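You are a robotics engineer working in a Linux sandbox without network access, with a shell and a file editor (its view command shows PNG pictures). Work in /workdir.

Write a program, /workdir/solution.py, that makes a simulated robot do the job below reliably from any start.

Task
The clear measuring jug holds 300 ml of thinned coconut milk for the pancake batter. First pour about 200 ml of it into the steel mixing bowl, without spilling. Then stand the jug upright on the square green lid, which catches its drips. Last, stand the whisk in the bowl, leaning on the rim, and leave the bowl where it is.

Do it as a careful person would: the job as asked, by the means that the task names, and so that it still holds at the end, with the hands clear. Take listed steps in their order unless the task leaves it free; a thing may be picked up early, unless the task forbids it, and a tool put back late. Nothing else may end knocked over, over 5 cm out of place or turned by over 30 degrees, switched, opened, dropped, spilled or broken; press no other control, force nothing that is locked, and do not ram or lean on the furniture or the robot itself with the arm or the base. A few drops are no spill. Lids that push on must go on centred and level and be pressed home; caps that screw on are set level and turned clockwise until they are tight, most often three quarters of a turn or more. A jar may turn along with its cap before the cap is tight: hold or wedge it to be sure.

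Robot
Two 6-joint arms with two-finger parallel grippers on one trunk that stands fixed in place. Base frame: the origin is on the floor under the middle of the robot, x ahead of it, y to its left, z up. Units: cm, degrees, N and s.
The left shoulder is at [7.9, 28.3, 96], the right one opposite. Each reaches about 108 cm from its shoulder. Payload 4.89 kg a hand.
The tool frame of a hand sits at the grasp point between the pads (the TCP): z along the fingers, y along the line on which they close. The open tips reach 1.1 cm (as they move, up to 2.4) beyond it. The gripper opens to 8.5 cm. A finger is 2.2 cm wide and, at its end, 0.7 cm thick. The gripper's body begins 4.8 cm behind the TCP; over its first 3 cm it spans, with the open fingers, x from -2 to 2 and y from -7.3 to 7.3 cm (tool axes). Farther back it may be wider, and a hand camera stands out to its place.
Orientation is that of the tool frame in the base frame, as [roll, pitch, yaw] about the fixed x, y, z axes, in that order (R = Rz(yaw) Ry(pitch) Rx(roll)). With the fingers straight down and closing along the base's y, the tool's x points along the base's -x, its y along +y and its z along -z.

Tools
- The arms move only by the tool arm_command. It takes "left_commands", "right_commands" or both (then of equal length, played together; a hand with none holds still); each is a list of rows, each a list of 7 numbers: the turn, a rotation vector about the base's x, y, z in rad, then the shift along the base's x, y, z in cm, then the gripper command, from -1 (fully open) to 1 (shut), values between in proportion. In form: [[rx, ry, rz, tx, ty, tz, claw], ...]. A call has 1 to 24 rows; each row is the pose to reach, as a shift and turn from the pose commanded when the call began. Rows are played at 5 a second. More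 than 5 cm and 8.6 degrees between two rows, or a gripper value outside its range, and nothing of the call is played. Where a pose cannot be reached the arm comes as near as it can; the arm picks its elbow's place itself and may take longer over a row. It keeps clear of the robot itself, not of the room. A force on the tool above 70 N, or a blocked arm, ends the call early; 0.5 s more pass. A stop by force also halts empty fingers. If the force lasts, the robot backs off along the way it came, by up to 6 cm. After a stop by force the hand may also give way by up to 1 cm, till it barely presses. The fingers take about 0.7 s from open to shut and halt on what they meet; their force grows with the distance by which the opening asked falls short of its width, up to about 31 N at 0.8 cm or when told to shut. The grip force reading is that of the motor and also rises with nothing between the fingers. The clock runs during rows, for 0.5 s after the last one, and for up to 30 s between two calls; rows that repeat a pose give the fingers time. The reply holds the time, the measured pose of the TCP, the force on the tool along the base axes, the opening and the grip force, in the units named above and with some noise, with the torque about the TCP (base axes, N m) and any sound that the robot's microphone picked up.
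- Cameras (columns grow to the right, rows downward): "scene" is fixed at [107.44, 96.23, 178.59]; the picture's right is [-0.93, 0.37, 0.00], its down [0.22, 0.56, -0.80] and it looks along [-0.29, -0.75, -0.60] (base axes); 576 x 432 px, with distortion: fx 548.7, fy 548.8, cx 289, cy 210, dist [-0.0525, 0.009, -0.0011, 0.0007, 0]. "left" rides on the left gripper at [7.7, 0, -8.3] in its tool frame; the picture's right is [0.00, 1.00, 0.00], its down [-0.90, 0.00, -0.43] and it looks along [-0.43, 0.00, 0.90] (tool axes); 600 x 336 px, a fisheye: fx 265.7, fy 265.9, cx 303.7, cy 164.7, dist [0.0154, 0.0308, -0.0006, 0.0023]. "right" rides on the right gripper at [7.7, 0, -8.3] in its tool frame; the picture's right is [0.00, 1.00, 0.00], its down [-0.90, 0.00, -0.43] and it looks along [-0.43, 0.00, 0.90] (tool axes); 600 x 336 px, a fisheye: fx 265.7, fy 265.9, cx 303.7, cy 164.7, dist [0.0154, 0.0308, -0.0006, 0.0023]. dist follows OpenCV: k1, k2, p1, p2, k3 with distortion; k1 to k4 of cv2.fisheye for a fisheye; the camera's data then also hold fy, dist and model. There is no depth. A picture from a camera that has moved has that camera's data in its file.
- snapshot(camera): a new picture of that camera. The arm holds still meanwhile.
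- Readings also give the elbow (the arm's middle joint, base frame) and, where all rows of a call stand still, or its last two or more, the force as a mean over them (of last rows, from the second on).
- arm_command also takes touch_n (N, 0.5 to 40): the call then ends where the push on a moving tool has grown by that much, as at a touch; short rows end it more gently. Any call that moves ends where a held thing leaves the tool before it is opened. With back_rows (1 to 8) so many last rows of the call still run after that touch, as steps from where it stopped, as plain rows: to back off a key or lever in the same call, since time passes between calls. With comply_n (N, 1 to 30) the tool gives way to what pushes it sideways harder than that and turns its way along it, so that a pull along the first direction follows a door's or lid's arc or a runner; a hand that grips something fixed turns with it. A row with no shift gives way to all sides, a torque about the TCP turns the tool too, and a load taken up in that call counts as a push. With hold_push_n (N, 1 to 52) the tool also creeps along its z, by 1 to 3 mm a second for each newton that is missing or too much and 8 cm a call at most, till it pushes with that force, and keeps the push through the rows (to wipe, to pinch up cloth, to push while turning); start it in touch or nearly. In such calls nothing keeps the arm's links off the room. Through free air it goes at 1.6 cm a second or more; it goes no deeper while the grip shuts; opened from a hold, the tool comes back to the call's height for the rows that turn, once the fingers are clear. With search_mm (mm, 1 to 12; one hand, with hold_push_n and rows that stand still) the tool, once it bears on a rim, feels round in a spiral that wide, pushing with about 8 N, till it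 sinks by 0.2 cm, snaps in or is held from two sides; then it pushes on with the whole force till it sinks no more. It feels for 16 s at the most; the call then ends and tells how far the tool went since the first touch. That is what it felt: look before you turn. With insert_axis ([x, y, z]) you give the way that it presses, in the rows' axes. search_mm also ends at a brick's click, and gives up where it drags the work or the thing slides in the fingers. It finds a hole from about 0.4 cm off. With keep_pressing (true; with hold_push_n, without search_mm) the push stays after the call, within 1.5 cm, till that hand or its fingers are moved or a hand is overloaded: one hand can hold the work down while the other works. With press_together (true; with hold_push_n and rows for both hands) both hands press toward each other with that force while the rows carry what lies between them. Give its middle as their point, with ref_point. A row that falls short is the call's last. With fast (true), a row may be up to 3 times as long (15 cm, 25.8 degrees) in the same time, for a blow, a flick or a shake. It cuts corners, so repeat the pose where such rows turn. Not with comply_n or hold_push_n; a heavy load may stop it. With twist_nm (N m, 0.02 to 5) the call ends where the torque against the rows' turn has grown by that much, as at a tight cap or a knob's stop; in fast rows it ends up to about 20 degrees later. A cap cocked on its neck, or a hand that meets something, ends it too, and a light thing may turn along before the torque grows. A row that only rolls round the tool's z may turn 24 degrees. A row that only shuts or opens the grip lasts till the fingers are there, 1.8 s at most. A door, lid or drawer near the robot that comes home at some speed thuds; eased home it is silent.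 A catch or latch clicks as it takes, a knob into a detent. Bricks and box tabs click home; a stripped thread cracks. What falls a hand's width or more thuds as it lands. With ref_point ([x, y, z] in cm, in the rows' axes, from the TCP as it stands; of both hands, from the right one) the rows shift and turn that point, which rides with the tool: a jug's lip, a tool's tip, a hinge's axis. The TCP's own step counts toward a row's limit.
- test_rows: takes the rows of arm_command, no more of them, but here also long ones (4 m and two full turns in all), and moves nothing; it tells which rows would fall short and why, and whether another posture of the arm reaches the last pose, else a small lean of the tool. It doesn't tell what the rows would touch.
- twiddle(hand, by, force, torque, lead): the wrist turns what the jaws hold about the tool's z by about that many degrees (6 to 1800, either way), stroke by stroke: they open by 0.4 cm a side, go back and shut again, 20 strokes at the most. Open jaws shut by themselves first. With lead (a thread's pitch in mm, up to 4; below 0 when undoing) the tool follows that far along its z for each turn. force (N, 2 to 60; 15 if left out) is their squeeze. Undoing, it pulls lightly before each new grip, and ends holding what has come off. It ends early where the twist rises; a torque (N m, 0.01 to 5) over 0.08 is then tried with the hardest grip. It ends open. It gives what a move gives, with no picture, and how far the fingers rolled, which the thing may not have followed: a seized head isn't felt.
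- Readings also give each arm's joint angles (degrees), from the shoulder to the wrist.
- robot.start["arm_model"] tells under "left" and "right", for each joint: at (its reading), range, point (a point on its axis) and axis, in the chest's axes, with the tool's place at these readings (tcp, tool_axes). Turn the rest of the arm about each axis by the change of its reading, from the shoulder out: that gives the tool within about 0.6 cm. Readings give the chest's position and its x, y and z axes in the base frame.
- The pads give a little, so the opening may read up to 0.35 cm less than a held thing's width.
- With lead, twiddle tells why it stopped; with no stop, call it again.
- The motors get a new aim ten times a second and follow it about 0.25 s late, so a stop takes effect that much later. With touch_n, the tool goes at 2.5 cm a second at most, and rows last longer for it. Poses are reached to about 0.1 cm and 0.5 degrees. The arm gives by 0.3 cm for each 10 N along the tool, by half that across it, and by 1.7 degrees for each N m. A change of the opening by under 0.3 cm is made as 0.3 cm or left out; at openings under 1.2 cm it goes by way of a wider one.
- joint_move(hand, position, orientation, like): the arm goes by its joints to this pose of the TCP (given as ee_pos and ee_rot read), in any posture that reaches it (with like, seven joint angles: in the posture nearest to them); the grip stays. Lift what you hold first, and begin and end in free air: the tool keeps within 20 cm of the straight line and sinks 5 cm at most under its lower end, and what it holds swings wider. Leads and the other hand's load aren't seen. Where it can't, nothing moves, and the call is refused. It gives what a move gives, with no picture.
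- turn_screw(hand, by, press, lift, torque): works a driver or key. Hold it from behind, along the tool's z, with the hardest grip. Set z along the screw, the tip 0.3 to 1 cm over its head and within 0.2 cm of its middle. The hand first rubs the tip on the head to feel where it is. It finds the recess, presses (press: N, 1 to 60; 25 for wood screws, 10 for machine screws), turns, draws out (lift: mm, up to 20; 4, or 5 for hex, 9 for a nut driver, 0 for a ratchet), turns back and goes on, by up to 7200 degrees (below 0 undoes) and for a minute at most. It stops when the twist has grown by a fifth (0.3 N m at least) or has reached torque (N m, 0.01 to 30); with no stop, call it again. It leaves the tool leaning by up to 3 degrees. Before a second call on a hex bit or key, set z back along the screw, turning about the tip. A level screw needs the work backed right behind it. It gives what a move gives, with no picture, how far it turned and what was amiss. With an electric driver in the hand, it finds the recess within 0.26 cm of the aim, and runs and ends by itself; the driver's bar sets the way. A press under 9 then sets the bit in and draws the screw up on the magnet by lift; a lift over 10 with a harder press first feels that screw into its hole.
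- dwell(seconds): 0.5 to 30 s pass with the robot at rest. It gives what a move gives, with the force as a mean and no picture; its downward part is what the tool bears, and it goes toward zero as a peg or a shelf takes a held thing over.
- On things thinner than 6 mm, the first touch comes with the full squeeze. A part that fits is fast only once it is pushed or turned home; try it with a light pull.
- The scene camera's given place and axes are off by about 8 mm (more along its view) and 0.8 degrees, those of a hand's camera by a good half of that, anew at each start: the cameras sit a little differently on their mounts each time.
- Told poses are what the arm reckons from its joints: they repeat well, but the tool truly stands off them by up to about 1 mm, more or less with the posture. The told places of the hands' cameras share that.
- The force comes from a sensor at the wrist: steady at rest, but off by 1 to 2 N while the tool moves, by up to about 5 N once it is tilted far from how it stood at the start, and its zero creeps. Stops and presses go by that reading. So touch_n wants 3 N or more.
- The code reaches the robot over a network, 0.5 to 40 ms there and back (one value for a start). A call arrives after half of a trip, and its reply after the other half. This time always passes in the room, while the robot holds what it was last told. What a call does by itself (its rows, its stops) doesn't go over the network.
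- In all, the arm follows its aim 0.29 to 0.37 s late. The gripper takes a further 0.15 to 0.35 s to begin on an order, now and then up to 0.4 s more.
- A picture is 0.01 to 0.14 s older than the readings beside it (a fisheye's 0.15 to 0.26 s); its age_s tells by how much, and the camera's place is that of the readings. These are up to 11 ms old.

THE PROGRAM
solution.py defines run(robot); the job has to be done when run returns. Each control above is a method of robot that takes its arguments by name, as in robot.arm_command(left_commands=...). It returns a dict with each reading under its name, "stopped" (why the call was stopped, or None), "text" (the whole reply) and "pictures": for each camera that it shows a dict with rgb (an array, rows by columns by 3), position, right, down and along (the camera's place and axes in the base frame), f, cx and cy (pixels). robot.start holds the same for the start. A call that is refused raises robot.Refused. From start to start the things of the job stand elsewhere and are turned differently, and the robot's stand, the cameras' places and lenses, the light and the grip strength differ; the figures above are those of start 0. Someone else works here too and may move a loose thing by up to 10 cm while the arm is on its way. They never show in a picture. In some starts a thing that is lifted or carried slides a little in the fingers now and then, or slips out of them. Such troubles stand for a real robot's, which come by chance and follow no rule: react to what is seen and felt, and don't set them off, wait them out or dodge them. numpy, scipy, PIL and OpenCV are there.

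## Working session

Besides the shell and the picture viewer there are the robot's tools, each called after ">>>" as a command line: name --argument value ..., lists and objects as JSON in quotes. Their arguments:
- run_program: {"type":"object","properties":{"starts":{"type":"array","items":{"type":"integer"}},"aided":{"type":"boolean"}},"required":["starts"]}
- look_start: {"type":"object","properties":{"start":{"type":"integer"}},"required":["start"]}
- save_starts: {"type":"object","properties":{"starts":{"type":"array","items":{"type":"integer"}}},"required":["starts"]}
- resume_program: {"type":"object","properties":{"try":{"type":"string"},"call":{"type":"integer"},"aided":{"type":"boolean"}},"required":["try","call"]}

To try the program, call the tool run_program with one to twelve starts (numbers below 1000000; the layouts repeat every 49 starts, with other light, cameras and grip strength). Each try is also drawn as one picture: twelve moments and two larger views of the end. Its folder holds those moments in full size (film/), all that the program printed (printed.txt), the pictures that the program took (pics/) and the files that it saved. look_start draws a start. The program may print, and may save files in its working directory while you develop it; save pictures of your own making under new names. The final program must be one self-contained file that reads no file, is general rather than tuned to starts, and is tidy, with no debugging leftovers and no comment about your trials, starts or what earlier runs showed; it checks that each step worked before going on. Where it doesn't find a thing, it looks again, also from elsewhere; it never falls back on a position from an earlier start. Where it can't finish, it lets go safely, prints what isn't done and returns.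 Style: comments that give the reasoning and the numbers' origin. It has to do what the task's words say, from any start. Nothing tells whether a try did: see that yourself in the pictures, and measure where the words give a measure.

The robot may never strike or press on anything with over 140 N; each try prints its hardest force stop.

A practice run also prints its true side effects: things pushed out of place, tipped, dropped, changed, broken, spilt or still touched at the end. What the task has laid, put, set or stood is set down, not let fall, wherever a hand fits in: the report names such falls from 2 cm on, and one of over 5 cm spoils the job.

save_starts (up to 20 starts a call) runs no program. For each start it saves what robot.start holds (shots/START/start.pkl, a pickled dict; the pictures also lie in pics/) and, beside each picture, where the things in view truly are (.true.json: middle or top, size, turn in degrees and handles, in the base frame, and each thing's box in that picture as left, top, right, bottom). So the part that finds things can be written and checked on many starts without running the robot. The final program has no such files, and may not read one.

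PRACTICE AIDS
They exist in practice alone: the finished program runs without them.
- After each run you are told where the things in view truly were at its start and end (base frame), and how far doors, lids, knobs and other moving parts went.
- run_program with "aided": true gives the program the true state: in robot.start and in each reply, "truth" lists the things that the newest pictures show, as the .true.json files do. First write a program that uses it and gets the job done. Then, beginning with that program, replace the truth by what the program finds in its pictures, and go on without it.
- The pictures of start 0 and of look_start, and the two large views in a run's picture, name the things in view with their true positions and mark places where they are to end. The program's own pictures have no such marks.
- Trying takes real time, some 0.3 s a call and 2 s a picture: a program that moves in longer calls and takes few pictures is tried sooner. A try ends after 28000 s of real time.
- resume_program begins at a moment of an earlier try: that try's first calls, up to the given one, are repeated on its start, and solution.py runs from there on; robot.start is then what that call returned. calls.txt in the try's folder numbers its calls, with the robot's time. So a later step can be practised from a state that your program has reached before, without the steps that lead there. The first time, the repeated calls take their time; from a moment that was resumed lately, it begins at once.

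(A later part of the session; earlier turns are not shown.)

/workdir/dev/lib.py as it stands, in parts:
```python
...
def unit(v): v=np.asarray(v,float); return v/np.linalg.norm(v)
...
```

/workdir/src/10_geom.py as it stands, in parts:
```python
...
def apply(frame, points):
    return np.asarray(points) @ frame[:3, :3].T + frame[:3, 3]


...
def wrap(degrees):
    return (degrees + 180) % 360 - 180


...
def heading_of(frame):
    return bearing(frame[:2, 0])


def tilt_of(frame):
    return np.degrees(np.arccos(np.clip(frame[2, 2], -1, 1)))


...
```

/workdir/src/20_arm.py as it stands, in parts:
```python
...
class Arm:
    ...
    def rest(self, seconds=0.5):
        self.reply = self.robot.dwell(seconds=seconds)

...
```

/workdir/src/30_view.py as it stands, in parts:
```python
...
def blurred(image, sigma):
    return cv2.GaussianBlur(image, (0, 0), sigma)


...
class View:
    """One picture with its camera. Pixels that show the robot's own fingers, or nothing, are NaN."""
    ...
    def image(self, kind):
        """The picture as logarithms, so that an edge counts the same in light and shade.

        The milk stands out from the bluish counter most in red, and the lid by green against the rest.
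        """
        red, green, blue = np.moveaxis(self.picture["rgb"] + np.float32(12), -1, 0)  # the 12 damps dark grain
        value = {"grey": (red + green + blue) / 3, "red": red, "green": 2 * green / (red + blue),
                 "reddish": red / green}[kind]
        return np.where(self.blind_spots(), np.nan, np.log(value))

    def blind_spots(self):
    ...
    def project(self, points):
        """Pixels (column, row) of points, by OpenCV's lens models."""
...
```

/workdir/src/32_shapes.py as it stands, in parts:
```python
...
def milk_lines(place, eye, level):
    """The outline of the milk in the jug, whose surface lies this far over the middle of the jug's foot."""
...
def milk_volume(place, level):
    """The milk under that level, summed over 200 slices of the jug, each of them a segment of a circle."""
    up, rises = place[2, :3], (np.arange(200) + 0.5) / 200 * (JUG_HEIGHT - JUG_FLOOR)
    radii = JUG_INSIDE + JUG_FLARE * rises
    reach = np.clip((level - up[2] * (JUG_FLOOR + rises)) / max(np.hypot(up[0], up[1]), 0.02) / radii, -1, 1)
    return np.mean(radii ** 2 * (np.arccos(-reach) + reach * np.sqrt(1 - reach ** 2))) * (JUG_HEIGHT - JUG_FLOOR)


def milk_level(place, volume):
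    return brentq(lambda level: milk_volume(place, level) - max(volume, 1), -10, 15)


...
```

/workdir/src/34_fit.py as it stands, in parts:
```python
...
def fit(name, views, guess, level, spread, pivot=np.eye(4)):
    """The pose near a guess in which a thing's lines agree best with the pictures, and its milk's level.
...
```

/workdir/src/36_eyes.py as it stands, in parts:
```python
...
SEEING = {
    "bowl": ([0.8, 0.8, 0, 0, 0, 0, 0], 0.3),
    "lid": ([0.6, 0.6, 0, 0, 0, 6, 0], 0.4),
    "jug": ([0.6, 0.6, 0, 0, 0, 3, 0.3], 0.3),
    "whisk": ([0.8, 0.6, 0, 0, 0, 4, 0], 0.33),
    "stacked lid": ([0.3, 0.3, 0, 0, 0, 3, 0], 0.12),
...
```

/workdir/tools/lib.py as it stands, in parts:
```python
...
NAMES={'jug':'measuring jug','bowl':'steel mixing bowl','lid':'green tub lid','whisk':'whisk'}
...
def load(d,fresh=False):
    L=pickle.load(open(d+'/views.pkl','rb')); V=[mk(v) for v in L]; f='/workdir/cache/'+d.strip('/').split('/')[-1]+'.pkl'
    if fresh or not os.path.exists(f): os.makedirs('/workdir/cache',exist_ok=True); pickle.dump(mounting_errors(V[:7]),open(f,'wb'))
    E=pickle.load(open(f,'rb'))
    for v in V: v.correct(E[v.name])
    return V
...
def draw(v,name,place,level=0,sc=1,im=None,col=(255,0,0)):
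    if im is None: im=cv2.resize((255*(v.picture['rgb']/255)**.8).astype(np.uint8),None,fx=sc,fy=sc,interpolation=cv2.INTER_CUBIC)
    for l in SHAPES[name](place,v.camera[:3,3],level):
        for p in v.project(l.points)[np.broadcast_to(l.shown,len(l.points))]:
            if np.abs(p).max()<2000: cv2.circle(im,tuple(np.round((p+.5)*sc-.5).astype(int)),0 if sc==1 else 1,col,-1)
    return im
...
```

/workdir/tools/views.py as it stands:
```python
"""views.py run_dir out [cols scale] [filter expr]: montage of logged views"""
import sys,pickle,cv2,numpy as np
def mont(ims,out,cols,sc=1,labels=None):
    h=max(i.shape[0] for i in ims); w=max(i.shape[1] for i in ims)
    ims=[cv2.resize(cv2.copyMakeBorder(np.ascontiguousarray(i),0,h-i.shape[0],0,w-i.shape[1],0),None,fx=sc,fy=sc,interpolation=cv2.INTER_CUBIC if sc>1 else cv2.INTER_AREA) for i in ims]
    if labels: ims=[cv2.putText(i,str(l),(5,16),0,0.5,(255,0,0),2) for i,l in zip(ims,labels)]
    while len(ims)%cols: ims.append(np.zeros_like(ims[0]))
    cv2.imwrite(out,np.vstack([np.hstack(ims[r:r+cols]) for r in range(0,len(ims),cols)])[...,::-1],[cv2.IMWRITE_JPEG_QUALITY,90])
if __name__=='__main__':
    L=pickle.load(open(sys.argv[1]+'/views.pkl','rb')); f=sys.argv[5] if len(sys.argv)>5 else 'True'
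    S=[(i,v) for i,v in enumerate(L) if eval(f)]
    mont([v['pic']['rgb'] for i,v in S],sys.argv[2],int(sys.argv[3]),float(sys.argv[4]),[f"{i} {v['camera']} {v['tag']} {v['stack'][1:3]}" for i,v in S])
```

```bash
cd /workdir; cat runs/021_start90/printed.txt; cat runs/021_start97/printed.txt | head -40; grep -h "exp " runs/02[01]_*/printed.txt
```

```text
  24 see bowl v0+7 0.86 err [0.07 0.14 0.  ] h+0 tilt 0.0/0
  24 see lid v0+7 1.00 err [-0.02 -0.23  0.05] h-0 tilt 0.0/0
  24 see jug v0+7 0.57 err [ 0.3  -0.05 -0.05] h-0 tilt 0.0/0 301ml
  24 see jug v0+7 0.57 err [ 0.3  -0.06 -0.05] h-1 tilt 0.0/0 300ml
  24 see whisk v0+7 0.50 err [ 0.17 -0.09  0.  ] h+2 tilt 0.0/0
  32 see jug v7+3 0.49 err [ 0.05  0.02 -0.05] h-2 tilt 0.0/0 297ml
  32 see jug v7+3 0.50 err [ 0.07  0.05 -0.05] h+0 tilt 0.0/0 296ml
  38 held v10 0.70 err [-0.13  0.09  0.14] h-1 tilt 1.5/0 was 0.0 slid -0.0 w0.56 273ml 
  44 see bowl v11+3 0.77 err [0.12 0.11 0.  ] h+0 tilt 0.0/0
  44 see bowl v11+3 0.77 err [0.12 0.11 0.  ] h+0 tilt 0.0/0
  49 held v14 0.53 err [-0.19  0.3  -0.4 ] h+1 tilt 38.5/42 was 42.0 slid 0.4 w0.52 303ml exp 300 [297, 297, 299, 299, 303, 303]
  pour at 62.3
  55 held v15 0.31 err [-0.23  0.27 -0.58] h+3 tilt 42.4/46 was 42.0 slid 0.5 w0.52 95ml exp 150 [93, 95, 96, 94, 93, 142]
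  64 see lid v16+3 0.74 err [-0.02 -0.05  0.05] h+0 tilt 0.0/0
  64 see lid v16+3 0.74 err [-0.02 -0.05  0.05] h-0 tilt 0.0/0
  68 held v19 0.68 err [0.1  0.18 0.01] h-0 tilt 5.4/5 was 0.0 slid 0.4 w0.48 121ml 
   stop 70 stopped in row 7 (left hand): the force on the tool changed by as much as was asked; the commanded pose now li
  76 see stacked jug v20+3 0.51 err [0.08 0.05 0.16] h+2 tilt 1.7/0 82ml
  76 see stacked lid v20+3 0.33 err [-0.   -0.09  0.05] h+1 tilt 0.0/0
  84 see whisk v23+3 0.47 err [-0.08 -0.14  0.  ] h+1 tilt 0.0/0
  84 see whisk v23+3 0.46 err [-0.09 -0.11  0.  ] h+1 tilt 0.0/0
  92 see held whisk v26+3 0.25 err [-0.16 -1.32 -0.94] h+2 tilt 4.0/0
  98 see bowl v29+3 0.57 err [0.09 0.07 0.  ] h+0 tilt 0.0/0
  98 see bowl v29+3 0.56 err [0.09 0.07 0.  ] h+0 tilt 0.0/0
  104 see held whisk v32+3 0.22 err [ 0.94 -0.95 -0.6 ] h+1 tilt 39.7/36
  112 see bowl v35+3 0.53 err [0.24 0.14 0.  ] h+0 tilt 0.0/0
  112 see bowl v35+3 0.53 err [0.23 0.15 0.  ] h+0 tilt 0.0/0
  112 see leaning whisk v35+3 0.37 err [ 0.55 -0.75 -0.26] h+5 tilt 40.1/32
Done, with 205 ml poured.
time 174.4 cpu 31 calls 114
  24 see bowl v0+7 0.79 err [-0.15 -0.09  0.  ] h+0 tilt 0.0/0
  24 see lid v0+7 0.94 err [ 0.09 -0.17  0.05] h+1 tilt 0.0/0
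  24 see jug v0+7 0.57 err [ 0.2  -0.05 -0.05] h+0 tilt 0.0/0 301ml
  24 see jug v0+7 0.57 err [ 0.2  -0.04 -0.05] h+0 tilt 0.0/0 301ml
  24 see whisk v0+7 0.52 err [-0.1  -0.32  0.  ] h+1 tilt 0.0/0
  30 see jug v7+3 0.53 err [-0.01  0.08 -0.05] h-1 tilt 0.0/0 306ml
  30 see jug v7+3 0.53 err [-0.01  0.09 -0.05] h-1 tilt 0.0/0 307ml
  36 held v10 0.53 err [-0.2   0.07  0.27] h-1 tilt 5.9/7 was 0.0 slid 2.7 w0.47 292ml 
Trouble: the jug does not sit well in the fingers.
  40 held v11 0.57 err [-0.17  0.06 -0.05] h-1 tilt 1.1/2 was 0.0 slid 2.9 w0.53 309ml 
   stop 42 stopped in row 8 (left hand): the force on the tool changed by as much as was asked; the commanded pose now li
  70 see bowl v12+7 0.78 err [-0.15 -0.09  0.  ] h+0 tilt 0.0/0
  70 see lid v12+7 0.93 err [ 0.1  -0.17  0.05] h+1 tilt 0.0/0
  70 see jug v12+7 0.56 err [ 0.1  -0.14 -0.05] h-0 tilt 0.0/0 298ml
  70 see jug v12+7 0.56 err [ 0.1  -0.13 -0.05] h-0 tilt 0.0/0 297ml
  70 see whisk v12+7 0.53 err [ 0.08 -0.27  0.  ] h+3 tilt 0.0/0
  76 see jug v19+3 0.52 err [-0.17  0.04 -0.05] h-3 tilt 0.0/0 313ml
  76 see jug v19+3 0.52 err [-0.18  0.04 -0.05] h-3 tilt 0.0/0 314ml
  82 held v22 0.62 err [ 0.18  0.14 -0.29] h-1 tilt 2.9/1 was 0.0 slid 0.5 w0.55 290ml 
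  88 see bowl v23+3 0.78 err [-0.14 -0.03  0.  ] h+0 tilt 0.0/0
  88 see bowl v23+3 0.78 err [-0.14 -0.03  0.  ] h+0 tilt 0.0/0
  93 held v26 0.53 err [-0.19  0.17 -0.18] h-0 tilt 42.2/44 was 42.0 slid 0.2 w0.55 332ml exp 300 [330, 330, 331, 333, 333, 332]
  pour at 62.3
  99 held v27 0.50 err [-0.15  0.13 -0.38] h-0 tilt 42.0/44 was 42.0 slid 0.4 w0.55 141ml exp 150 [139, 140, 141, 141, 141, 142]
  pour at 64.7
  105 held v28 0.53 err [-0.11  0.1  -0.28] h-2 tilt 43.0/43 was 42.0 slid 0.3 w0.55 103ml exp 110 [102, 103, 103, 104, 105, 105]
  112 see lid v29+3 0.96 err [-0.01 -0.14  0.05] h+0 tilt 0.0/0
  112 see lid v29+3 0.96 err [-0.01 -0.14  0.05] h+0 tilt 0.0/0
  116 held v32 0.49 err [ 0.51  0.05 -0.72] h-3 tilt 3.0/3 was 0.0 slid 1.1 w0.47 64ml 
   stop 118 stopped in row 11 (left hand): the force on the tool changed by as much as was asked; the commanded pose now l
  124 see stacked jug v33+3 0.46 err [ 0.09  0.17 -0.12] h-4 tilt 3.8/4 86ml
  124 see stacked lid v33+3 0.31 err [-0.07 -0.1   0.05] h+1 tilt 0.0/0
  131 see whisk v36+3 0.50 err [ 0.03 -0.17  0.  ] h+3 tilt 0.0/0
  131 see whisk v36+3 0.50 err [ 0.04 -0.17  0.  ] h+3 tilt 0.0/0
  139 see held whisk v39+3 0.36 err [-0.14 -0.17 -0.01] h+2 tilt 1.5/0
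  145 see bowl v42+3 0.66 err [-0.11 -0.08  0.  ] h+0 tilt 0.0/0
  145 see bowl v42+3 0.66 err [-0.11 -0.08  0.  ] h+0 tilt 0.0/0
  151 see held whisk v45+3 0.26 err [ 0.29 -0.39 -0.02] h+2 tilt 40.1/41
   stop 153 stopped in row 5 (left hand): the force on the tool changed by as much as was asked; the commanded pose now li
  159 see bowl v48+3 0.52 err [-0.03 -0.1   0.  ] h+0 tilt 0.0/0
  47 held v14 0.65 err [ 0.03  0.2  -0.  ] h-2 tilt 41.2/41 was 42.0 slid -0.0 w0.57 288ml exp 296 [286, 286, 287, 288, 289, 325]
  53 held v15 0.64 err [-0.05  0.25  0.12] h-2 tilt 42.3/42 was 42.0 slid -0.2 w0.57 150ml exp 146 [148, 149, 150, 150, 150, 151]
  59 held v16 0.62 err [-0.09  0.23  0.1 ] h-2 tilt 42.0/42 was 42.0 slid -0.1 w0.57 110ml exp 110 [106, 108, 109, 109, 109, 110]
  65 held v17 0.64 err [-0.03  0.25  0.21] h-1 tilt 42.5/42 was 42.0 slid -0.2 w0.57 95ml exp 98 [93, 94, 94, 94, 95, 95]
  73 held v22 0.68 err [-0.18  0.1   0.38] h-3 tilt 43.8/44 was 42.0 slid -0.0 w0.61 282ml exp 305 [279, 280, 280, 282, 283, 286]
  79 held v23 0.67 err [-0.09  0.1   0.34] h-2 tilt 41.9/42 was 42.0 slid 0.1 w0.61 154ml exp 150 [150, 151, 153, 153, 154, 155]
  85 held v24 0.67 err [-0.17  0.05  0.38] h-2 tilt 42.2/43 was 42.0 slid 0.0 w0.61 111ml exp 114 [109, 110, 110, 110, 111, 111]
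  91 held v25 0.67 err [-0.08  0.06  0.41] h-2 tilt 42.1/42 was 42.0 slid -0.0 w0.61 100ml exp 102 [99, 99, 99, 100, 100, 100]
  50 held v14 0.57 err [-0.03 -0.06 -0.47] h+8 tilt 44.4/46 was 42.0 slid 1.2 w0.6 294ml exp 300 [289, 289, 290, 293, 293, 294]
  56 held v15 0.57 err [ 0.04 -0.2  -0.56] h+8 tilt 42.6/43 was 42.0 slid 1.4 w0.6 146ml exp 150 [143, 145, 145, 145, 146, 146]
  62 held v16 0.57 err [-0.02 -0.25 -0.45] h+9 tilt 42.0/43 was 42.0 slid 1.3 w0.6 113ml exp 112 [111, 111, 112, 113, 113, 113]
  68 held v17 0.57 err [-0.04 -0.22 -0.51] h+8 tilt 42.4/43 was 42.0 slid 1.3 w0.6 99ml exp 102 [97, 98, 98, 99, 99, 99]
  72 held v22 0.48 err [ 0.19 -0.13 -0.04] h-2 tilt 40.9/41 was 42.0 slid 0.3 w0.61 276ml exp 300 [272, 288, 289, 273, 275, 276]
  78 held v23 0.51 err [-0.05  0.02 -0.2 ] h+0 tilt 41.6/43 was 42.0 slid 0.2 w0.61 148ml exp 150 [145, 146, 148, 148, 149, 151]
  84 held v24 0.47 err [-0.02 -0.02 -0.27] h+1 tilt 42.3/44 was 42.0 slid 0.3 w0.61 103ml exp 112 [97, 98, 99, 101, 103, 103]
  80 held v22 0.59 err [-0.06  0.3  -0.11] h+3 tilt 41.8/43 was 42.0 slid 0.1 w0.7 279ml exp 300 [272, 274, 278, 279, 281, 284]
  86 held v23 0.66 err [-0.04  0.24 -0.02] h+2 tilt 42.5/43 was 42.0 slid -0.1 w0.66 140ml exp 150 [139, 140, 140, 142, 146, 147]
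  92 held v24 0.64 err [-0.14  0.26 -0.09] h+2 tilt 41.2/43 was 42.0 slid 0.1 w0.66 112ml exp 110 [107, 108, 111, 109, 110, 112]
  98 held v25 0.64 err [-0.17  0.31 -0.08] h+1 tilt 41.7/43 was 42.0 slid 0.1 w0.66 93ml exp 102 [92, 93, 93, 93, 93, 94]
  79 held v22 0.61 err [-0.18  0.07 -0.25] h-2 tilt 42.2/43 was 42.0 slid 1.2 w0.6 289ml exp 300 [286, 287, 287, 289, 289, 291]
  85 held v23 0.62 err [-0.07  0.03 -0.28] h-3 tilt 41.5/43 was 42.0 slid 1.3 w0.6 150ml exp 150 [148, 149, 149, 150, 150, 150]
  91 held v24 0.65 err [-0.2  -0.06 -0.22] h-3 tilt 42.8/44 was 42.0 slid 1.1 w0.6 104ml exp 113 [104, 104, 104, 105, 105, 105]
  81 held v22 0.60 err [ 0.16  0.16 -0.51] h+1 tilt 43.7/46 was 42.0 slid 0.4 w0.6 287ml exp 300 [285, 287, 287, 288, 291, 292]
  87 held v23 0.59 err [ 0.13  0.26 -0.3 ] h+0 tilt 43.0/44 was 42.0 slid 0.1 w0.6 129ml exp 150 [126, 125, 127, 129, 129, 129]
  93 held v24 0.58 err [0.1  0.35 0.03] h-1 tilt 43.5/43 was 42.0 slid -0.2 w0.6 107ml exp 107 [102, 102, 105, 105, 106, 107]
  78 held v22 0.58 err [-0.33  0.28 -0.02] h+0 tilt 41.0/42 was 42.0 slid -0.0 w0.56 297ml exp 300 [297, 297, 300, 297, 297, 298]
  84 held v23 0.54 err [-0.25  0.24 -0.11] h-2 tilt 43.2/43 was 42.0 slid -0.1 w0.56 142ml exp 150 [138, 138, 139, 141, 141, 142]
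  90 held v24 0.54 err [-0.28  0.13 -0.03] h-3 tilt 42.3/42 was 42.0 slid -0.1 w0.56 117ml exp 111 [114, 114, 116, 116, 117, 117]
  96 held v25 0.55 err [-0.24  0.21 -0.08] h-3 tilt 41.9/42 was 42.0 slid -0.1 w0.56 107ml exp 102 [105, 105, 105, 106, 106, 107]
  80 held v22 0.58 err [-0.08  0.09 -0.19] h-1 tilt 41.6/42 was 42.0 slid 0.1 w0.75 297ml exp 300 [295, 297, 297, 299, 300, 305]
  86 held v23 0.58 err [-0.03  0.12 -0.3 ] h-1 tilt 41.7/43 was 42.0 slid 0.2 w0.75 150ml exp 150 [149, 150, 150, 151, 151, 151]
  92 held v24 0.60 err [-0.1   0.1  -0.22] h-2 tilt 42.5/43 was 42.0 slid 0.1 w0.75 105ml exp 113 [105, 105, 106, 105, 106, 106]
  74 held v22 0.54 err [-0.26  0.1  -0.15] h+1 tilt 40.2/42 was 42.0 slid 0.2 w0.55 289ml exp 300 [280, 280, 281, 282, 289, 332]
  80 held v23 0.51 err [-0.19 -0.01 -0.14] h+1 tilt 42.2/44 was 42.0 slid 0.2 w0.55 139ml exp 150 [132, 136, 137, 137, 139, 139]
  86 held v24 0.51 err [-0.31 -0.09  0.2 ] h-3 tilt 44.0/44 was 42.0 slid -0.2 w0.55 106ml exp 110 [103, 104, 104, 105, 106, 106]
  73 held v22 0.65 err [-0.2  -0.16 -0.38] h-3 tilt 40.3/41 was 42.0 slid 0.4 w0.67 288ml exp 300 [286, 287, 287, 288, 287, 288]
  79 held v23 0.64 err [-0.12 -0.35 -0.58] h-4 tilt 41.6/43 was 42.0 slid 0.6 w0.72 150ml exp 150 [149, 149, 150, 150, 150, 151]
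  85 held v24 0.65 err [-0.16 -0.32 -0.46] h-4 tilt 42.6/43 was 42.0 slid 0.5 w0.67 107ml exp 113 [106, 106, 106, 107, 107, 108]
  76 held v22 0.50 err [ 0.06 -0.02 -0.36] h+1 tilt 40.8/41 was 42.0 slid 0.3 w0.76 292ml exp 300 [288, 289, 309, 292, 311, 312]
  82 held v23 0.54 err [-0.09 -0.06 -0.13] h+1 tilt 42.5/43 was 42.0 slid 0.1 w0.76 148ml exp 150 [146, 148, 148, 149, 150, 150]
  88 held v24 0.58 err [-0.02  0.03 -0.2 ] h+0 tilt 41.8/42 was 42.0 slid 0.2 w0.76 115ml exp 112 [113, 113, 114, 114, 115, 115]
  94 held v25 0.59 err [-0.1   0.03 -0.17] h+1 tilt 41.8/43 was 42.0 slid 0.2 w0.76 102ml exp 102 [100, 100, 100, 101, 102, 102]
  49 held v14 0.53 err [-0.19  0.3  -0.4 ] h+1 tilt 38.5/42 was 42.0 slid 0.4 w0.52 303ml exp 300 [297, 297, 299, 299, 303, 303]
  55 held v15 0.31 err [-0.23  0.27 -0.58] h+3 tilt 42.4/46 was 42.0 slid 0.5 w0.52 95ml exp 150 [93, 95, 96, 94, 93, 142]
  93 held v26 0.53 err [-0.19  0.17 -0.18] h-0 tilt 42.2/44 was 42.0 slid 0.2 w0.55 332ml exp 300 [330, 330, 331, 333, 333, 332]
  99 held v27 0.50 err [-0.15  0.13 -0.38] h-0 tilt 42.0/44 was 42.0 slid 0.4 w0.55 141ml exp 150 [139, 140, 141, 141, 141, 142]
  105 held v28 0.53 err [-0.11  0.1  -0.28] h-2 tilt 43.0/43 was 42.0 slid 0.3 w0.55 103ml exp 110 [102, 103, 103, 104, 105, 105]
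```

```bash
cd /workdir; cat > /tmp/a.py <<'E'
exec(open('/workdir/tools/lib.py').read())
d='runs/021_start90'; V=load(d); S=pickle.load(open(d+'/sees.pkl','rb'))
ims=[]
for i in (10,14,15,19):
    ss=[s for s in S if s['kind']=='held jug' and s['views']==[i]]
    if not ss: print('none',i); continue
    b=max(ss,key=lambda s:s['fit'][2]); v=V[i]
    ims.append(cv2.resize(v.picture['rgb'],None,fx=1.5,fy=1.5,interpolation=cv2.INTER_CUBIC))
    ims.append(draw(v,'jug',b['fit'][0],b['fit'][1],1.5))
mont(ims,'v/a.jpg',2)
E
python3 /tmp/a.py
```

```text
(no output)
```

View /workdir/v/a.jpg

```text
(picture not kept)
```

```bash
cd /workdir; ls -t dev tools | head -60; ls runs/018_start20 runs/019_start20; cat runs/019_start20/printed.txt; grep -l "018_\|019_" -r dev tools /tmp/*.py 2>/dev/null
```

```text
dev:
log.py
e12.py
eyes_aided.py
e11.py
e10.py
e9.py
aid.py
e8.py
e7.py
e6.py
e5.py
e4.py
e3.py
lib.py
cam.py
e2.py
e1.py

tools:
fake.py
lib.py
views.py
plan.py
reach.py
mont.py
tab.py
runs/018_start20:
calls.txt
film
film.png
pics
printed.txt
solution.py
views.pkl

runs/019_start20:
calls.txt
film
film.png
pics
printed.txt
solution.py
views.pkl
held jug  [-0.1  0.  -0.1] 1 0 0 0.76
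held jug t30_0 [ 0.3 -0.2 -0.2] 29 30 -3 0.68
held jug v0 [ 0.8 -0.2 -0.2] 39 42 -3 0.59
held jug t48_0 [ 0.7 -0.3 -0.2] 45 48 -3 0.59
held jug dry [ 0.7 -0.5 -0.4] 93 97 35 0.59
```

```bash
cd /workdir; cat > /tmp/b.py <<'E'
exec(open('/workdir/tools/lib.py').read())
rows=[]; ims=[]
for d in sorted(glob.glob('runs/02[01]_*')):
    V=load(d); S=pickle.load(open(d+'/sees.pkl','rb'))
    for i in sorted({s['views'][0] for s in S if s['kind']=='held jug'}):
        ss=[s for s in S if s['kind']=='held jug' and s['views']==[i]]
        b=max(ss,key=lambda s:s['fit'][2]); v=V[i]; P,lev,_=b['fit']
        L=np.log(v.picture['rgb']+np.float32(12)); L=blurred(L,1.); L[v.blind_spots()>0]=np.nan
        lines=milk_lines(P,v.camera[:3,3],lev)
        for l in lines:
            px=v.project(l.points); al=unit(np.gradient(px,axis=0)); ac=al@[[0,1],[-1,0]]
            f=lambda o: cv2.remap(L,(px+ac*o)[:,None].astype(np.float32),None,cv2.INTER_LINEAR,borderValue=(np.nan,)*3)[:,0]
            c=(f(-4)-f(4))[l.shown]; c=c[np.isfinite(c).all(1)]
            rows+=[np.r_[tilt_of(P)>30,x] for x in c]
        if tilt_of(P)>30 and len(ss)==6 and ss[2]['milk']<160 and ss[2]['milk']>130:
            l=np.log(v.picture['rgb']+np.float32(12)); w=l[...,0]-l[...,2]
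            ims.append(np.hstack([v.picture['rgb'][60:,60:540],np.repeat(np.clip((w-np.median(w))*600+128,0,255).astype(np.uint8)[60:,60:540,None],3,2)]))
R=np.array(rows)
for t in (0,1):
    c=R[R[:,0]==t,1:]
    for k in (0,1,2,3,5,100):
        x=(c[:,0]+k*(c[:,0]-c[:,2]))/np.hypot(1+k,k)
        print(t,k,np.percentile(x,[2,5,10,25,50,75]).round(3),(x<0.01).mean().round(3))
mont(ims,'v/a.jpg',2)
E
python3 /tmp/b.py
```

```text
0 0 [-0.4  -0.18 -0.03  0.12  0.28  0.48] 0.13
0 1 [-0.18 -0.07 -0.01  0.09  0.17  0.26] 0.119
0 2 [-0.11 -0.04 -0.    0.07  0.13  0.19] 0.12
0 3 [-0.08 -0.03  0.    0.06  0.11  0.15] 0.12
0 5 [-0.06 -0.02  0.    0.05  0.1   0.12] 0.115
0 100 [-0.03 -0.01  0.    0.03  0.06  0.08] 0.142
1 0 [-0.07 -0.01  0.06  0.2   0.36  0.5 ] 0.072
1 1 [-0.04 -0.01  0.04  0.11  0.18  0.24] 0.071
1 2 [-0.04 -0.01  0.03  0.08  0.12  0.17] 0.069
1 3 [-0.04 -0.01  0.03  0.07  0.1   0.13] 0.07
1 5 [-0.04 -0.01  0.02  0.05  0.08  0.1 ] 0.082
1 100 [-0.05 -0.03 -0.01  0.01  0.04  0.06] 0.219
```

View /workdir/v/a.jpg

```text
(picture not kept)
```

```bash
cd /workdir; cat > tools/held.py <<'E'
"""re-run the logged held-jug fits with a variant"""
exec(open('/workdir/tools/lib.py').read())
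def held_sets(pattern='runs/02*_*'):
    for d in sorted(glob.glob(pattern)):
        if not os.path.exists(d+'/sees.pkl'): continue
        V=load(d); S=pickle.load(open(d+'/sees.pkl','rb'))
        for i in sorted({s['views'][0] for s in S if s['kind']=='held jug'}):
            yield d,i,V[i],[s for s in S if s['kind']=='held jug' and s['views']==[i]]
def refit(v,ss,spread=None):
    return max((fit('jug',[v],s['guess'],milk_level(s['guess'],s['milk']),spread or SEEING['held jug'][0],np.linalg.inv(s['guess'])@s['tool']) for s in ss),key=lambda f:f.score)
def perr(v,P):
    t=v.log['truth'][NAMES['jug']]; return np.r_[apply(P,[-.63,0,6.25])-t['centre'],tilt_of(P)-t['tilt']]
E
cat > /tmp/b.py <<'E'
exec(open('/workdir/tools/held.py').read())
_im=View.image
def image(s,kind):
    if kind!='red': return _im(s,kind)
    l=np.log(s.picture['rgb']+np.float32(12)); return np.where(s.blind_spots(),np.nan,(l[...,0]+K*(l[...,0]-l[...,2]))*G).astype(np.float32)
View.image=image
K,G=map(float,sys.argv[1:3]); out=[]
for d,i,v,ss in held_sets():
    f=refit(v,ss[:3] if len(ss)==6 else ss[:1]) if d[-2:]!='97' else refit(v,ss); e=perr(v,f.place)
    out.append((d[-2:],i,len(ss),ss[1]['milk'],f.score,milk_volume(f.place,f.level),*e))
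pickle.dump(out,open(f'/tmp/o_{K}_{G}.pkl','wb'))
A=np.array([o[2:] for o in out]); t=A[:,0]==6
for n,m in (('full',t&(A[:,1]>250)),('part',t&(A[:,1]<250)),('up',~t)):
    print(K,G,n,'score',A[m,2].min().round(2),A[m,2].mean().round(2),'pos rms',np.sqrt((A[m,4:7]**2).mean(0)),'max',np.linalg.norm(A[m,4:7],axis=1).max().round(2),'tilt',A[m,7].mean().round(2),A[m,7].std().round(2),abs(A[m,7]).max().round(1),'vol',(A[m,3]-A[m,1]).mean().round(1),(A[m,3]-A[m,1]).std().round(1))
print([np.round(o[4:],2) for o in out if o[0]=='90'])
E
export OMP_NUM_THREADS=1; (python3 /tmp/b.py 0 1; python3 /tmp/b.py 1 1; python3 /tmp/b.py 3 0.5) > /tmp/o1 & (python3 /tmp/b.py 2 1;  python3 /tmp/b.py 2 0.6; python3 /tmp/b.py 1 0.7) > /tmp/o2; wait; cat /tmp/o1 /tmp/o2
```

```text
0.0 1.0 full score 0.46 0.56 pos rms [0.17 0.18 0.29] max 0.56 tilt -0.62 1.24 2.9 vol -9.3 13.5
0.0 1.0 part score 0.31 0.57 pos rms [0.15 0.2  0.3 ] max 0.68 tilt -0.25 1.02 3.6 vol -6.2 10.4
0.0 1.0 up score 0.41 0.56 pos rms [0.16 0.14 0.23] max 0.88 tilt 0.34 0.98 3.7 vol 0.8 17.2
[array([  0.7 , 272.87,  -0.13,   0.09,   0.14,   1.47]), array([  0.52, 296.84,  -0.19,   0.32,  -0.38,  -2.91]), array([ 0.31, 94.6 , -0.23,  0.27, -0.58, -3.62]), array([  0.68, 121.06,   0.1 ,   0.18,   0.01,   0.4 ])]
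1.0 1.0 full score 0.49 0.58 pos rms [0.16 0.17 0.27] max 0.54 tilt -0.65 1.07 3.1 vol -10.6 13.9
1.0 1.0 part score 0.35 0.58 pos rms [0.14 0.2  0.27] max 0.6 tilt -0.21 0.82 2.1 vol -5.6 8.5
1.0 1.0 up score 0.45 0.59 pos rms [0.17 0.14 0.25] max 0.9 tilt 0.22 1.16 3.7 vol -0.6 15.8
[array([  0.76, 275.17,  -0.12,   0.1 ,   0.14,   1.54]), array([  0.54, 297.94,  -0.19,   0.32,  -0.4 ,  -3.11]), array([  0.35, 108.67,   0.09,   0.17,   0.12,  -2.09]), array([  0.7 , 103.48,   0.36,   0.2 ,  -0.23,  -1.27])]
3.0 0.5 full score 0.42 0.52 pos rms [0.16 0.19 0.25] max 0.52 tilt -0.36 1.08 2.9 vol -9.4 14.2
3.0 0.5 part score 0.38 0.52 pos rms [0.14 0.2  0.28] max 0.6 tilt -0.15 0.83 2.0 vol -5.3 8.3
3.0 0.5 up score 0.42 0.55 pos rms [0.14 0.15 0.22] max 0.57 tilt 0.37 0.94 3.6 vol 3.9 14.4
[array([  0.7 , 278.74,  -0.12,   0.1 ,   0.14,   1.56]), array([  0.47, 297.73,  -0.19,   0.32,  -0.37,  -2.95]), array([  0.38, 109.63,  -0.02,   0.18,   0.13,  -1.91]), array([  0.67, 123.43,   0.08,   0.17,   0.04,   0.56])]
2.0 1.0 full score 0.49 0.59 pos rms [0.17 0.19 0.24] max 0.54 tilt -0.52 1.03 3.0 vol -9.0 13.4
2.0 1.0 part score 0.44 0.6 pos rms [0.14 0.2  0.28] max 0.61 tilt -0.17 0.8 1.9 vol -5.6 8.4
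2.0 1.0 up score 0.45 0.62 pos rms [0.15 0.14 0.23] max 0.91 tilt 0.32 1.0 3.7 vol 0.3 15.8
[array([  0.8 , 277.53,  -0.13,   0.1 ,   0.13,   1.53]), array([  0.56, 296.59,  -0.19,   0.32,  -0.39,  -2.97]), array([  0.44, 109.87,   0.  ,   0.13,   0.04,  -1.66]), array([  0.76, 120.82,   0.08,   0.18,   0.05,   0.45])]
2.0 0.6 full score 0.43 0.53 pos rms [0.16 0.19 0.24] max 0.54 tilt -0.46 1.02 3.1 vol -8.7 13.8
2.0 0.6 part score 0.35 0.53 pos rms [0.14 0.2  0.28] max 0.6 tilt -0.12 0.86 2.3 vol -5.5 8.3
2.0 0.6 up score 0.4 0.55 pos rms [0.13 0.14 0.22] max 0.53 tilt 0.33 0.95 3.6 vol 2.7 14.3
[array([  0.7 , 276.82,  -0.13,   0.1 ,   0.14,   1.51]), array([  0.48, 298.26,  -0.19,   0.32,  -0.38,  -3.07]), array([  0.35, 110.16,  -0.01,   0.17,   0.09,  -2.27]), array([  0.66, 121.83,   0.09,   0.17,   0.05,   0.55])]
1.0 0.7 full score 0.46 0.54 pos rms [0.18 0.2  0.24] max 0.54 tilt -0.5 1.04 3.1 vol -9.4 14.4
1.0 0.7 part score 0.31 0.54 pos rms [0.14 0.2  0.28] max 0.6 tilt -0.17 0.86 2.4 vol -5.6 8.5
1.0 0.7 up score 0.41 0.55 pos rms [0.15 0.15 0.24] max 0.9 tilt 0.36 0.97 3.7 vol 2.0 16.4
[array([  0.68, 275.1 ,  -0.13,   0.1 ,   0.14,   1.49]), array([  0.49, 298.46,  -0.18,   0.32,  -0.39,  -3.11]), array([  0.31, 109.24,   0.07,   0.18,   0.11,  -2.36]), array([  0.66, 121.79,   0.1 ,   0.18,   0.02,   0.48])]
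```

```bash
cd /workdir; cat > /tmp/c.py <<'E'
exec(open('/workdir/tools/lib.py').read())
for d in sorted(glob.glob('runs/02[01]_*')):
    L=pickle.load(open(d+'/views.pkl','rb')); S=pickle.load(open(d+'/sees.pkl','rb'))
    H=[s for s in S if s['kind']=='held whisk']
    if not H: continue
    o=d[-2:]
    H=H[-2:]; grip=np.linalg.inv(H[0]['guess'])@H[0]['tool']
    for s in H:
        t=L[s['views'][-1]]['truth']['whisk']; P=s['tool']@np.linalg.inv(grip)
        for Q in (P,s['fit'][0]):
            e=(t['centre']-apply(Q,[0,0,2.7]))@Q[:3,:3]
            o+=f" {e} h{wrap(t['yaw']-heading_of(Q)):+.0f} t{t['tilt']-tilt_of(Q):+.0f}"
        o+=f" s{s['fit'][2]:.2f} |"
    print(o)
print(t)
E
python3 /tmp/c.py; grep -A3 "see held whisk" runs/021_start55/printed.txt | tail -12
```

```text
34 [ 0.11  0.21 -0.1 ] h+0 t-0 [0.24 0.21 0.19] h+0 t-2 s0.33 | [ 0.21  0.15 -0.01] h-1 t-0 [0.22 0.13 0.33] h-1 t-2 s0.32 |
43 [-0.19  0.17 -0.  ] h-1 t+0 [-0.37  0.09 -0.55] h-2 t-1 s0.18 | [-0.04 -0.01 -0.95] h+0 t+6 [ 0.39 -0.35 -0.33] h-1 t+6 s0.14 |
50 [ 0.23  0.05 -0.1 ] h-1 t-0 [0.67 0.41 0.93] h+1 t-2 s0.11 | [ 0.32  0.08 -0.52] h+0 t+2 [-0.29 -0.06  0.19] h-1 t+1 s0.15 |
55 [ 0.23  0.04 -0.1 ] h-1 t-0 [1.05 0.16 0.09] h-1 t-3 s0.27 | [ 0.21  0.08 -0.1 ] h-1 t+0 [1.63 0.3  0.64] h+1 t+3 s0.20 |
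61 [ 0.13  0.25 -0.1 ] h+0 t-0 [0.24 0.16 0.32] h+0 t-2 s0.30 | [ 0.19  0.09 -0.04] h+0 t+0 [0.5  0.13 0.77] h+0 t-2 s0.29 |
62 [ 0.19 -0.   -0.4 ] h-1 t+4 [ 0.16  0.1  -0.31] h+0 t+2 s0.34 | [ 0.26 -0.08 -1.57] h-0 t+11 [ 0.71  0.16 -0.5 ] h+3 t+8 s0.28 |
66 [-0.18  0.09 -0.1 ] h-0 t+1 [ 0.47  0.03 -0.22] h-1 t+0 s0.27 | [-0.13  0.13 -0.09] h-1 t-1 [-0.04  0.26 -0.38] h-0 t+4 s0.17 |
71 [-0.06 -0.13 -0.1 ] h-1 t+0 [ 0.14 -0.11  0.1 ] h-1 t-2 s0.29 | [-0.04  0.08 -0.19] h-2 t+0 [0.26 0.03 0.3 ] h-3 t+2 s0.31 |
76 [-0.04  0.05 -0.1 ] h-0 t+0 [-0.05  0.06  0.11] h-1 t-1 s0.07 | [ 0.06  0.05 -0.08] h-1 t-0 [-0.25  0.04  0.32] h-1 t-1 s0.21 |
80 [ 0.15  0.09 -0.1 ] h-1 t+0 [ 0.06  0.07 -0.21] h-1 t-0 s0.31 | [ 0.19  0.02 -0.07] h-1 t+0 [ 0.23 -0.15  0.31] h-2 t+1 s0.25 |
84 [-0.19  0.07 -0.1 ] h-1 t+0 [-0.07  0.29  0.93] h-1 t-0 s0.26 | [-0.05  0.07 -0.05] h-2 t+1 [0.4  0.19 0.11] h-2 t+7 s0.25 |
87 [ 0.13 -0.06  0.  ] h-1 t+0 [ 0.13 -0.07 -0.14] h-2 t-1 s0.29 | [ 0.08  0.01 -0.05] h-1 t-0 [0.29 0.03 0.58] h-1 t+1 s0.30 |
90 [ 0.14  0.03 -0.1 ] h-1 t-0 [ 1.24 -0.18  1.03] h-2 t-4 s0.25 | [ 0.2   0.11 -0.05] h-0 t+0 [0.64 0.01 1.32] h-1 t-4 s0.22 |
97 [ 0.16 -0.07 -0.  ] h-2 t+0 [ 0.07 -0.21  0.01] h-2 t-1 s0.36 | [ 0.11  0.03 -0.37] h-1 t+2 [ 0.33 -0.19  0.3 ] h-2 t+1 s0.26 |
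{'name': 'whisk', 'centre': [92.9, 32.4, 93.7], 'size': [28.9, 5.6, 5.3], 'yaw': 148.0, 'tilt': 41, 'foot_top_z': [82.2, 105.2], 'handles': [[98.8, 28.9, 97.9]]}
  118 see held whisk v35+3 0.27 err [ 0.76 -0.73 -0.13] h+1 tilt 2.5/0
  124 see bowl v38+3 0.53 err [ 0.13 -0.02  0.  ] h+0 tilt 0.0/0
  124 see bowl v38+3 0.53 err [ 0.12 -0.01  0.  ] h+0 tilt 0.0/0
  130 see held whisk v41+3 0.20 err [ 1.68 -0.17  0.57] h-1 tilt 40.4/43
   stop 132 stopped in row 5 (left hand): the force on the tool changed by as much as was asked; the commanded pose now li
   MOVED steel mixing bowl [83.0, 48.3, 85.7] [81.5, 48.5, 85.7]
  138 see bowl v44+3 0.55 err [ 0.13 -0.05  0.  ] h+0 tilt 0.0/0
```

```bash
cd /workdir; python3 - <<'E'
import re
p='src/30_view.py'; s=open(p).read()
s=s.replace('''        The milk stands out from the bluish counter most in red, and the lid by green against the rest.
''','''        The milk is lighter than the bluish counter or, where that shines, at least warmer in colour.
        The lid stands out by green against the rest, and the jug's lettering by red against green.
''')
s=s.replace('''        value = {"grey": (red + green + blue) / 3, "red": red, "green": 2 * green / (red + blue),
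                 "reddish": red / green}[kind]''','''        value = {"grey": (red + green + blue) / 3, "warm": red ** 2.1 / blue ** 1.4,
                 "green": 2 * green / (red + blue), "red": red / green}[kind]''')
open(p,'w').write(s)
p='src/32_shapes.py'; s=open(p).read()
s=s.replace('"red"','"warm"'); open(p,'w').write(s)
p='src/34_fit.py'; s=open(p).read()
s=s.replace('"reddish"','"red"'); open(p,'w').write(s)
E
cat > /tmp/b.py <<'E'
exec(open('/workdir/tools/held.py').read())
sp=eval(sys.argv[1]); out=[]
for d,i,v,ss in held_sets():
    if len(ss)==6: continue
    f=refit(v,ss,sp); e=perr(v,f.place)
    out.append((d[-2:],i,len(ss),ss[1]['milk'],f.score,milk_volume(f.place,f.level),*e))
A=np.array([o[2:] for o in out])
for n,m in (('full',A[:,1]>250),('part',A[:,1]<250)):
    print(sp,n,m.sum(),'score',A[m,2].min().round(2),A[m,2].mean().round(2),'pos rms',np.sqrt((A[m,4:7]**2).mean(0)),'max',np.linalg.norm(A[m,4:6],axis=1).max().round(2),'tilt',A[m,7].mean().round(2),A[m,7].std().round(2),abs(A[m,7]).max().round(1),'vol',(A[m,3]-A[m,1]).mean().round(1),(A[m,3]-A[m,1]).std().round(1))
E
export OMP_NUM_THREADS=1; (python3 /tmp/b.py "[0.4, 0.15, 0.6, 2, 3, 1.5, 0.3]"; python3 /tmp/b.py "[0.4, 0.15, 0.6, 2, 3, 1.5, 0.1]"; python3 /tmp/b.py "[0.4, 0.15, 0.6, 2, 3, 1.5, 0.0]") > /tmp/o1 & (python3 /tmp/b.py "[0.4, 0.08, 0.6, 1, 3, 1, 0.1]";  python3 /tmp/b.py "[0.3, 0.08, 0.6, 1, 2, 1, 0.05]"; python3 /tmp/b.py "[0.4, 0.15, 0.6, 2, 3, 1.5, 0.05]") > /tmp/o2; wait; cat /tmp/o1 /tmp/o2
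```

```text
[0.4, 0.15, 0.6, 2, 3, 1.5, 0.3] full 36 score 0.46 0.59 pos rms [0.14 0.14 0.21] max 0.32 tilt 0.68 1.16 4.2 vol 0.7 15.1
[0.4, 0.15, 0.6, 2, 3, 1.5, 0.3] part 14 score 0.46 0.55 pos rms [0.26 0.18 0.36] max 0.66 tilt -0.08 0.66 1.6 vol -8.1 19.2
[0.4, 0.15, 0.6, 2, 3, 1.5, 0.1] full 36 score 0.42 0.59 pos rms [0.16 0.14 0.25] max 0.34 tilt 0.78 1.16 4.1 vol 0.2 8.3
[0.4, 0.15, 0.6, 2, 3, 1.5, 0.1] part 14 score 0.44 0.54 pos rms [0.17 0.18 0.24] max 0.43 tilt -0.27 0.52 1.4 vol -0.1 7.1
[0.4, 0.15, 0.6, 2, 3, 1.5, 0.0] full 36 score 0.4 0.59 pos rms [0.15 0.13 0.25] max 0.36 tilt 0.76 1.17 3.9 vol 0.3 0.4
[0.4, 0.15, 0.6, 2, 3, 1.5, 0.0] part 14 score 0.45 0.54 pos rms [0.17 0.17 0.26] max 0.44 tilt -0.35 0.53 1.5 vol 0.1 0.1
[0.4, 0.08, 0.6, 1, 3, 1, 0.1] full 36 score 0.2 0.57 pos rms [0.13 0.15 0.29] max 0.42 tilt 0.29 1.52 5.6 vol 2.1 9.4
[0.4, 0.08, 0.6, 1, 3, 1, 0.1] part 14 score 0.45 0.54 pos rms [0.18 0.17 0.28] max 0.43 tilt -0.32 0.59 1.8 vol -2.1 6.6
[0.3, 0.08, 0.6, 1, 2, 1, 0.05] full 36 score 0.2 0.57 pos rms [0.14 0.15 0.33] max 0.39 tilt 0.36 1.58 5.5 vol 0.3 3.5
[0.3, 0.08, 0.6, 1, 2, 1, 0.05] part 14 score 0.44 0.54 pos rms [0.17 0.17 0.26] max 0.43 tilt -0.4 0.56 1.6 vol -0.4 2.2
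[0.4, 0.15, 0.6, 2, 3, 1.5, 0.05] full 36 score 0.4 0.59 pos rms [0.17 0.16 0.25] max 0.69 tilt 0.76 1.15 3.8 vol 0.2 3.8
[0.4, 0.15, 0.6, 2, 3, 1.5, 0.05] part 14 score 0.45 0.54 pos rms [0.17 0.17 0.26] max 0.42 tilt -0.41 0.52 1.5 vol -0.1 2.5
```

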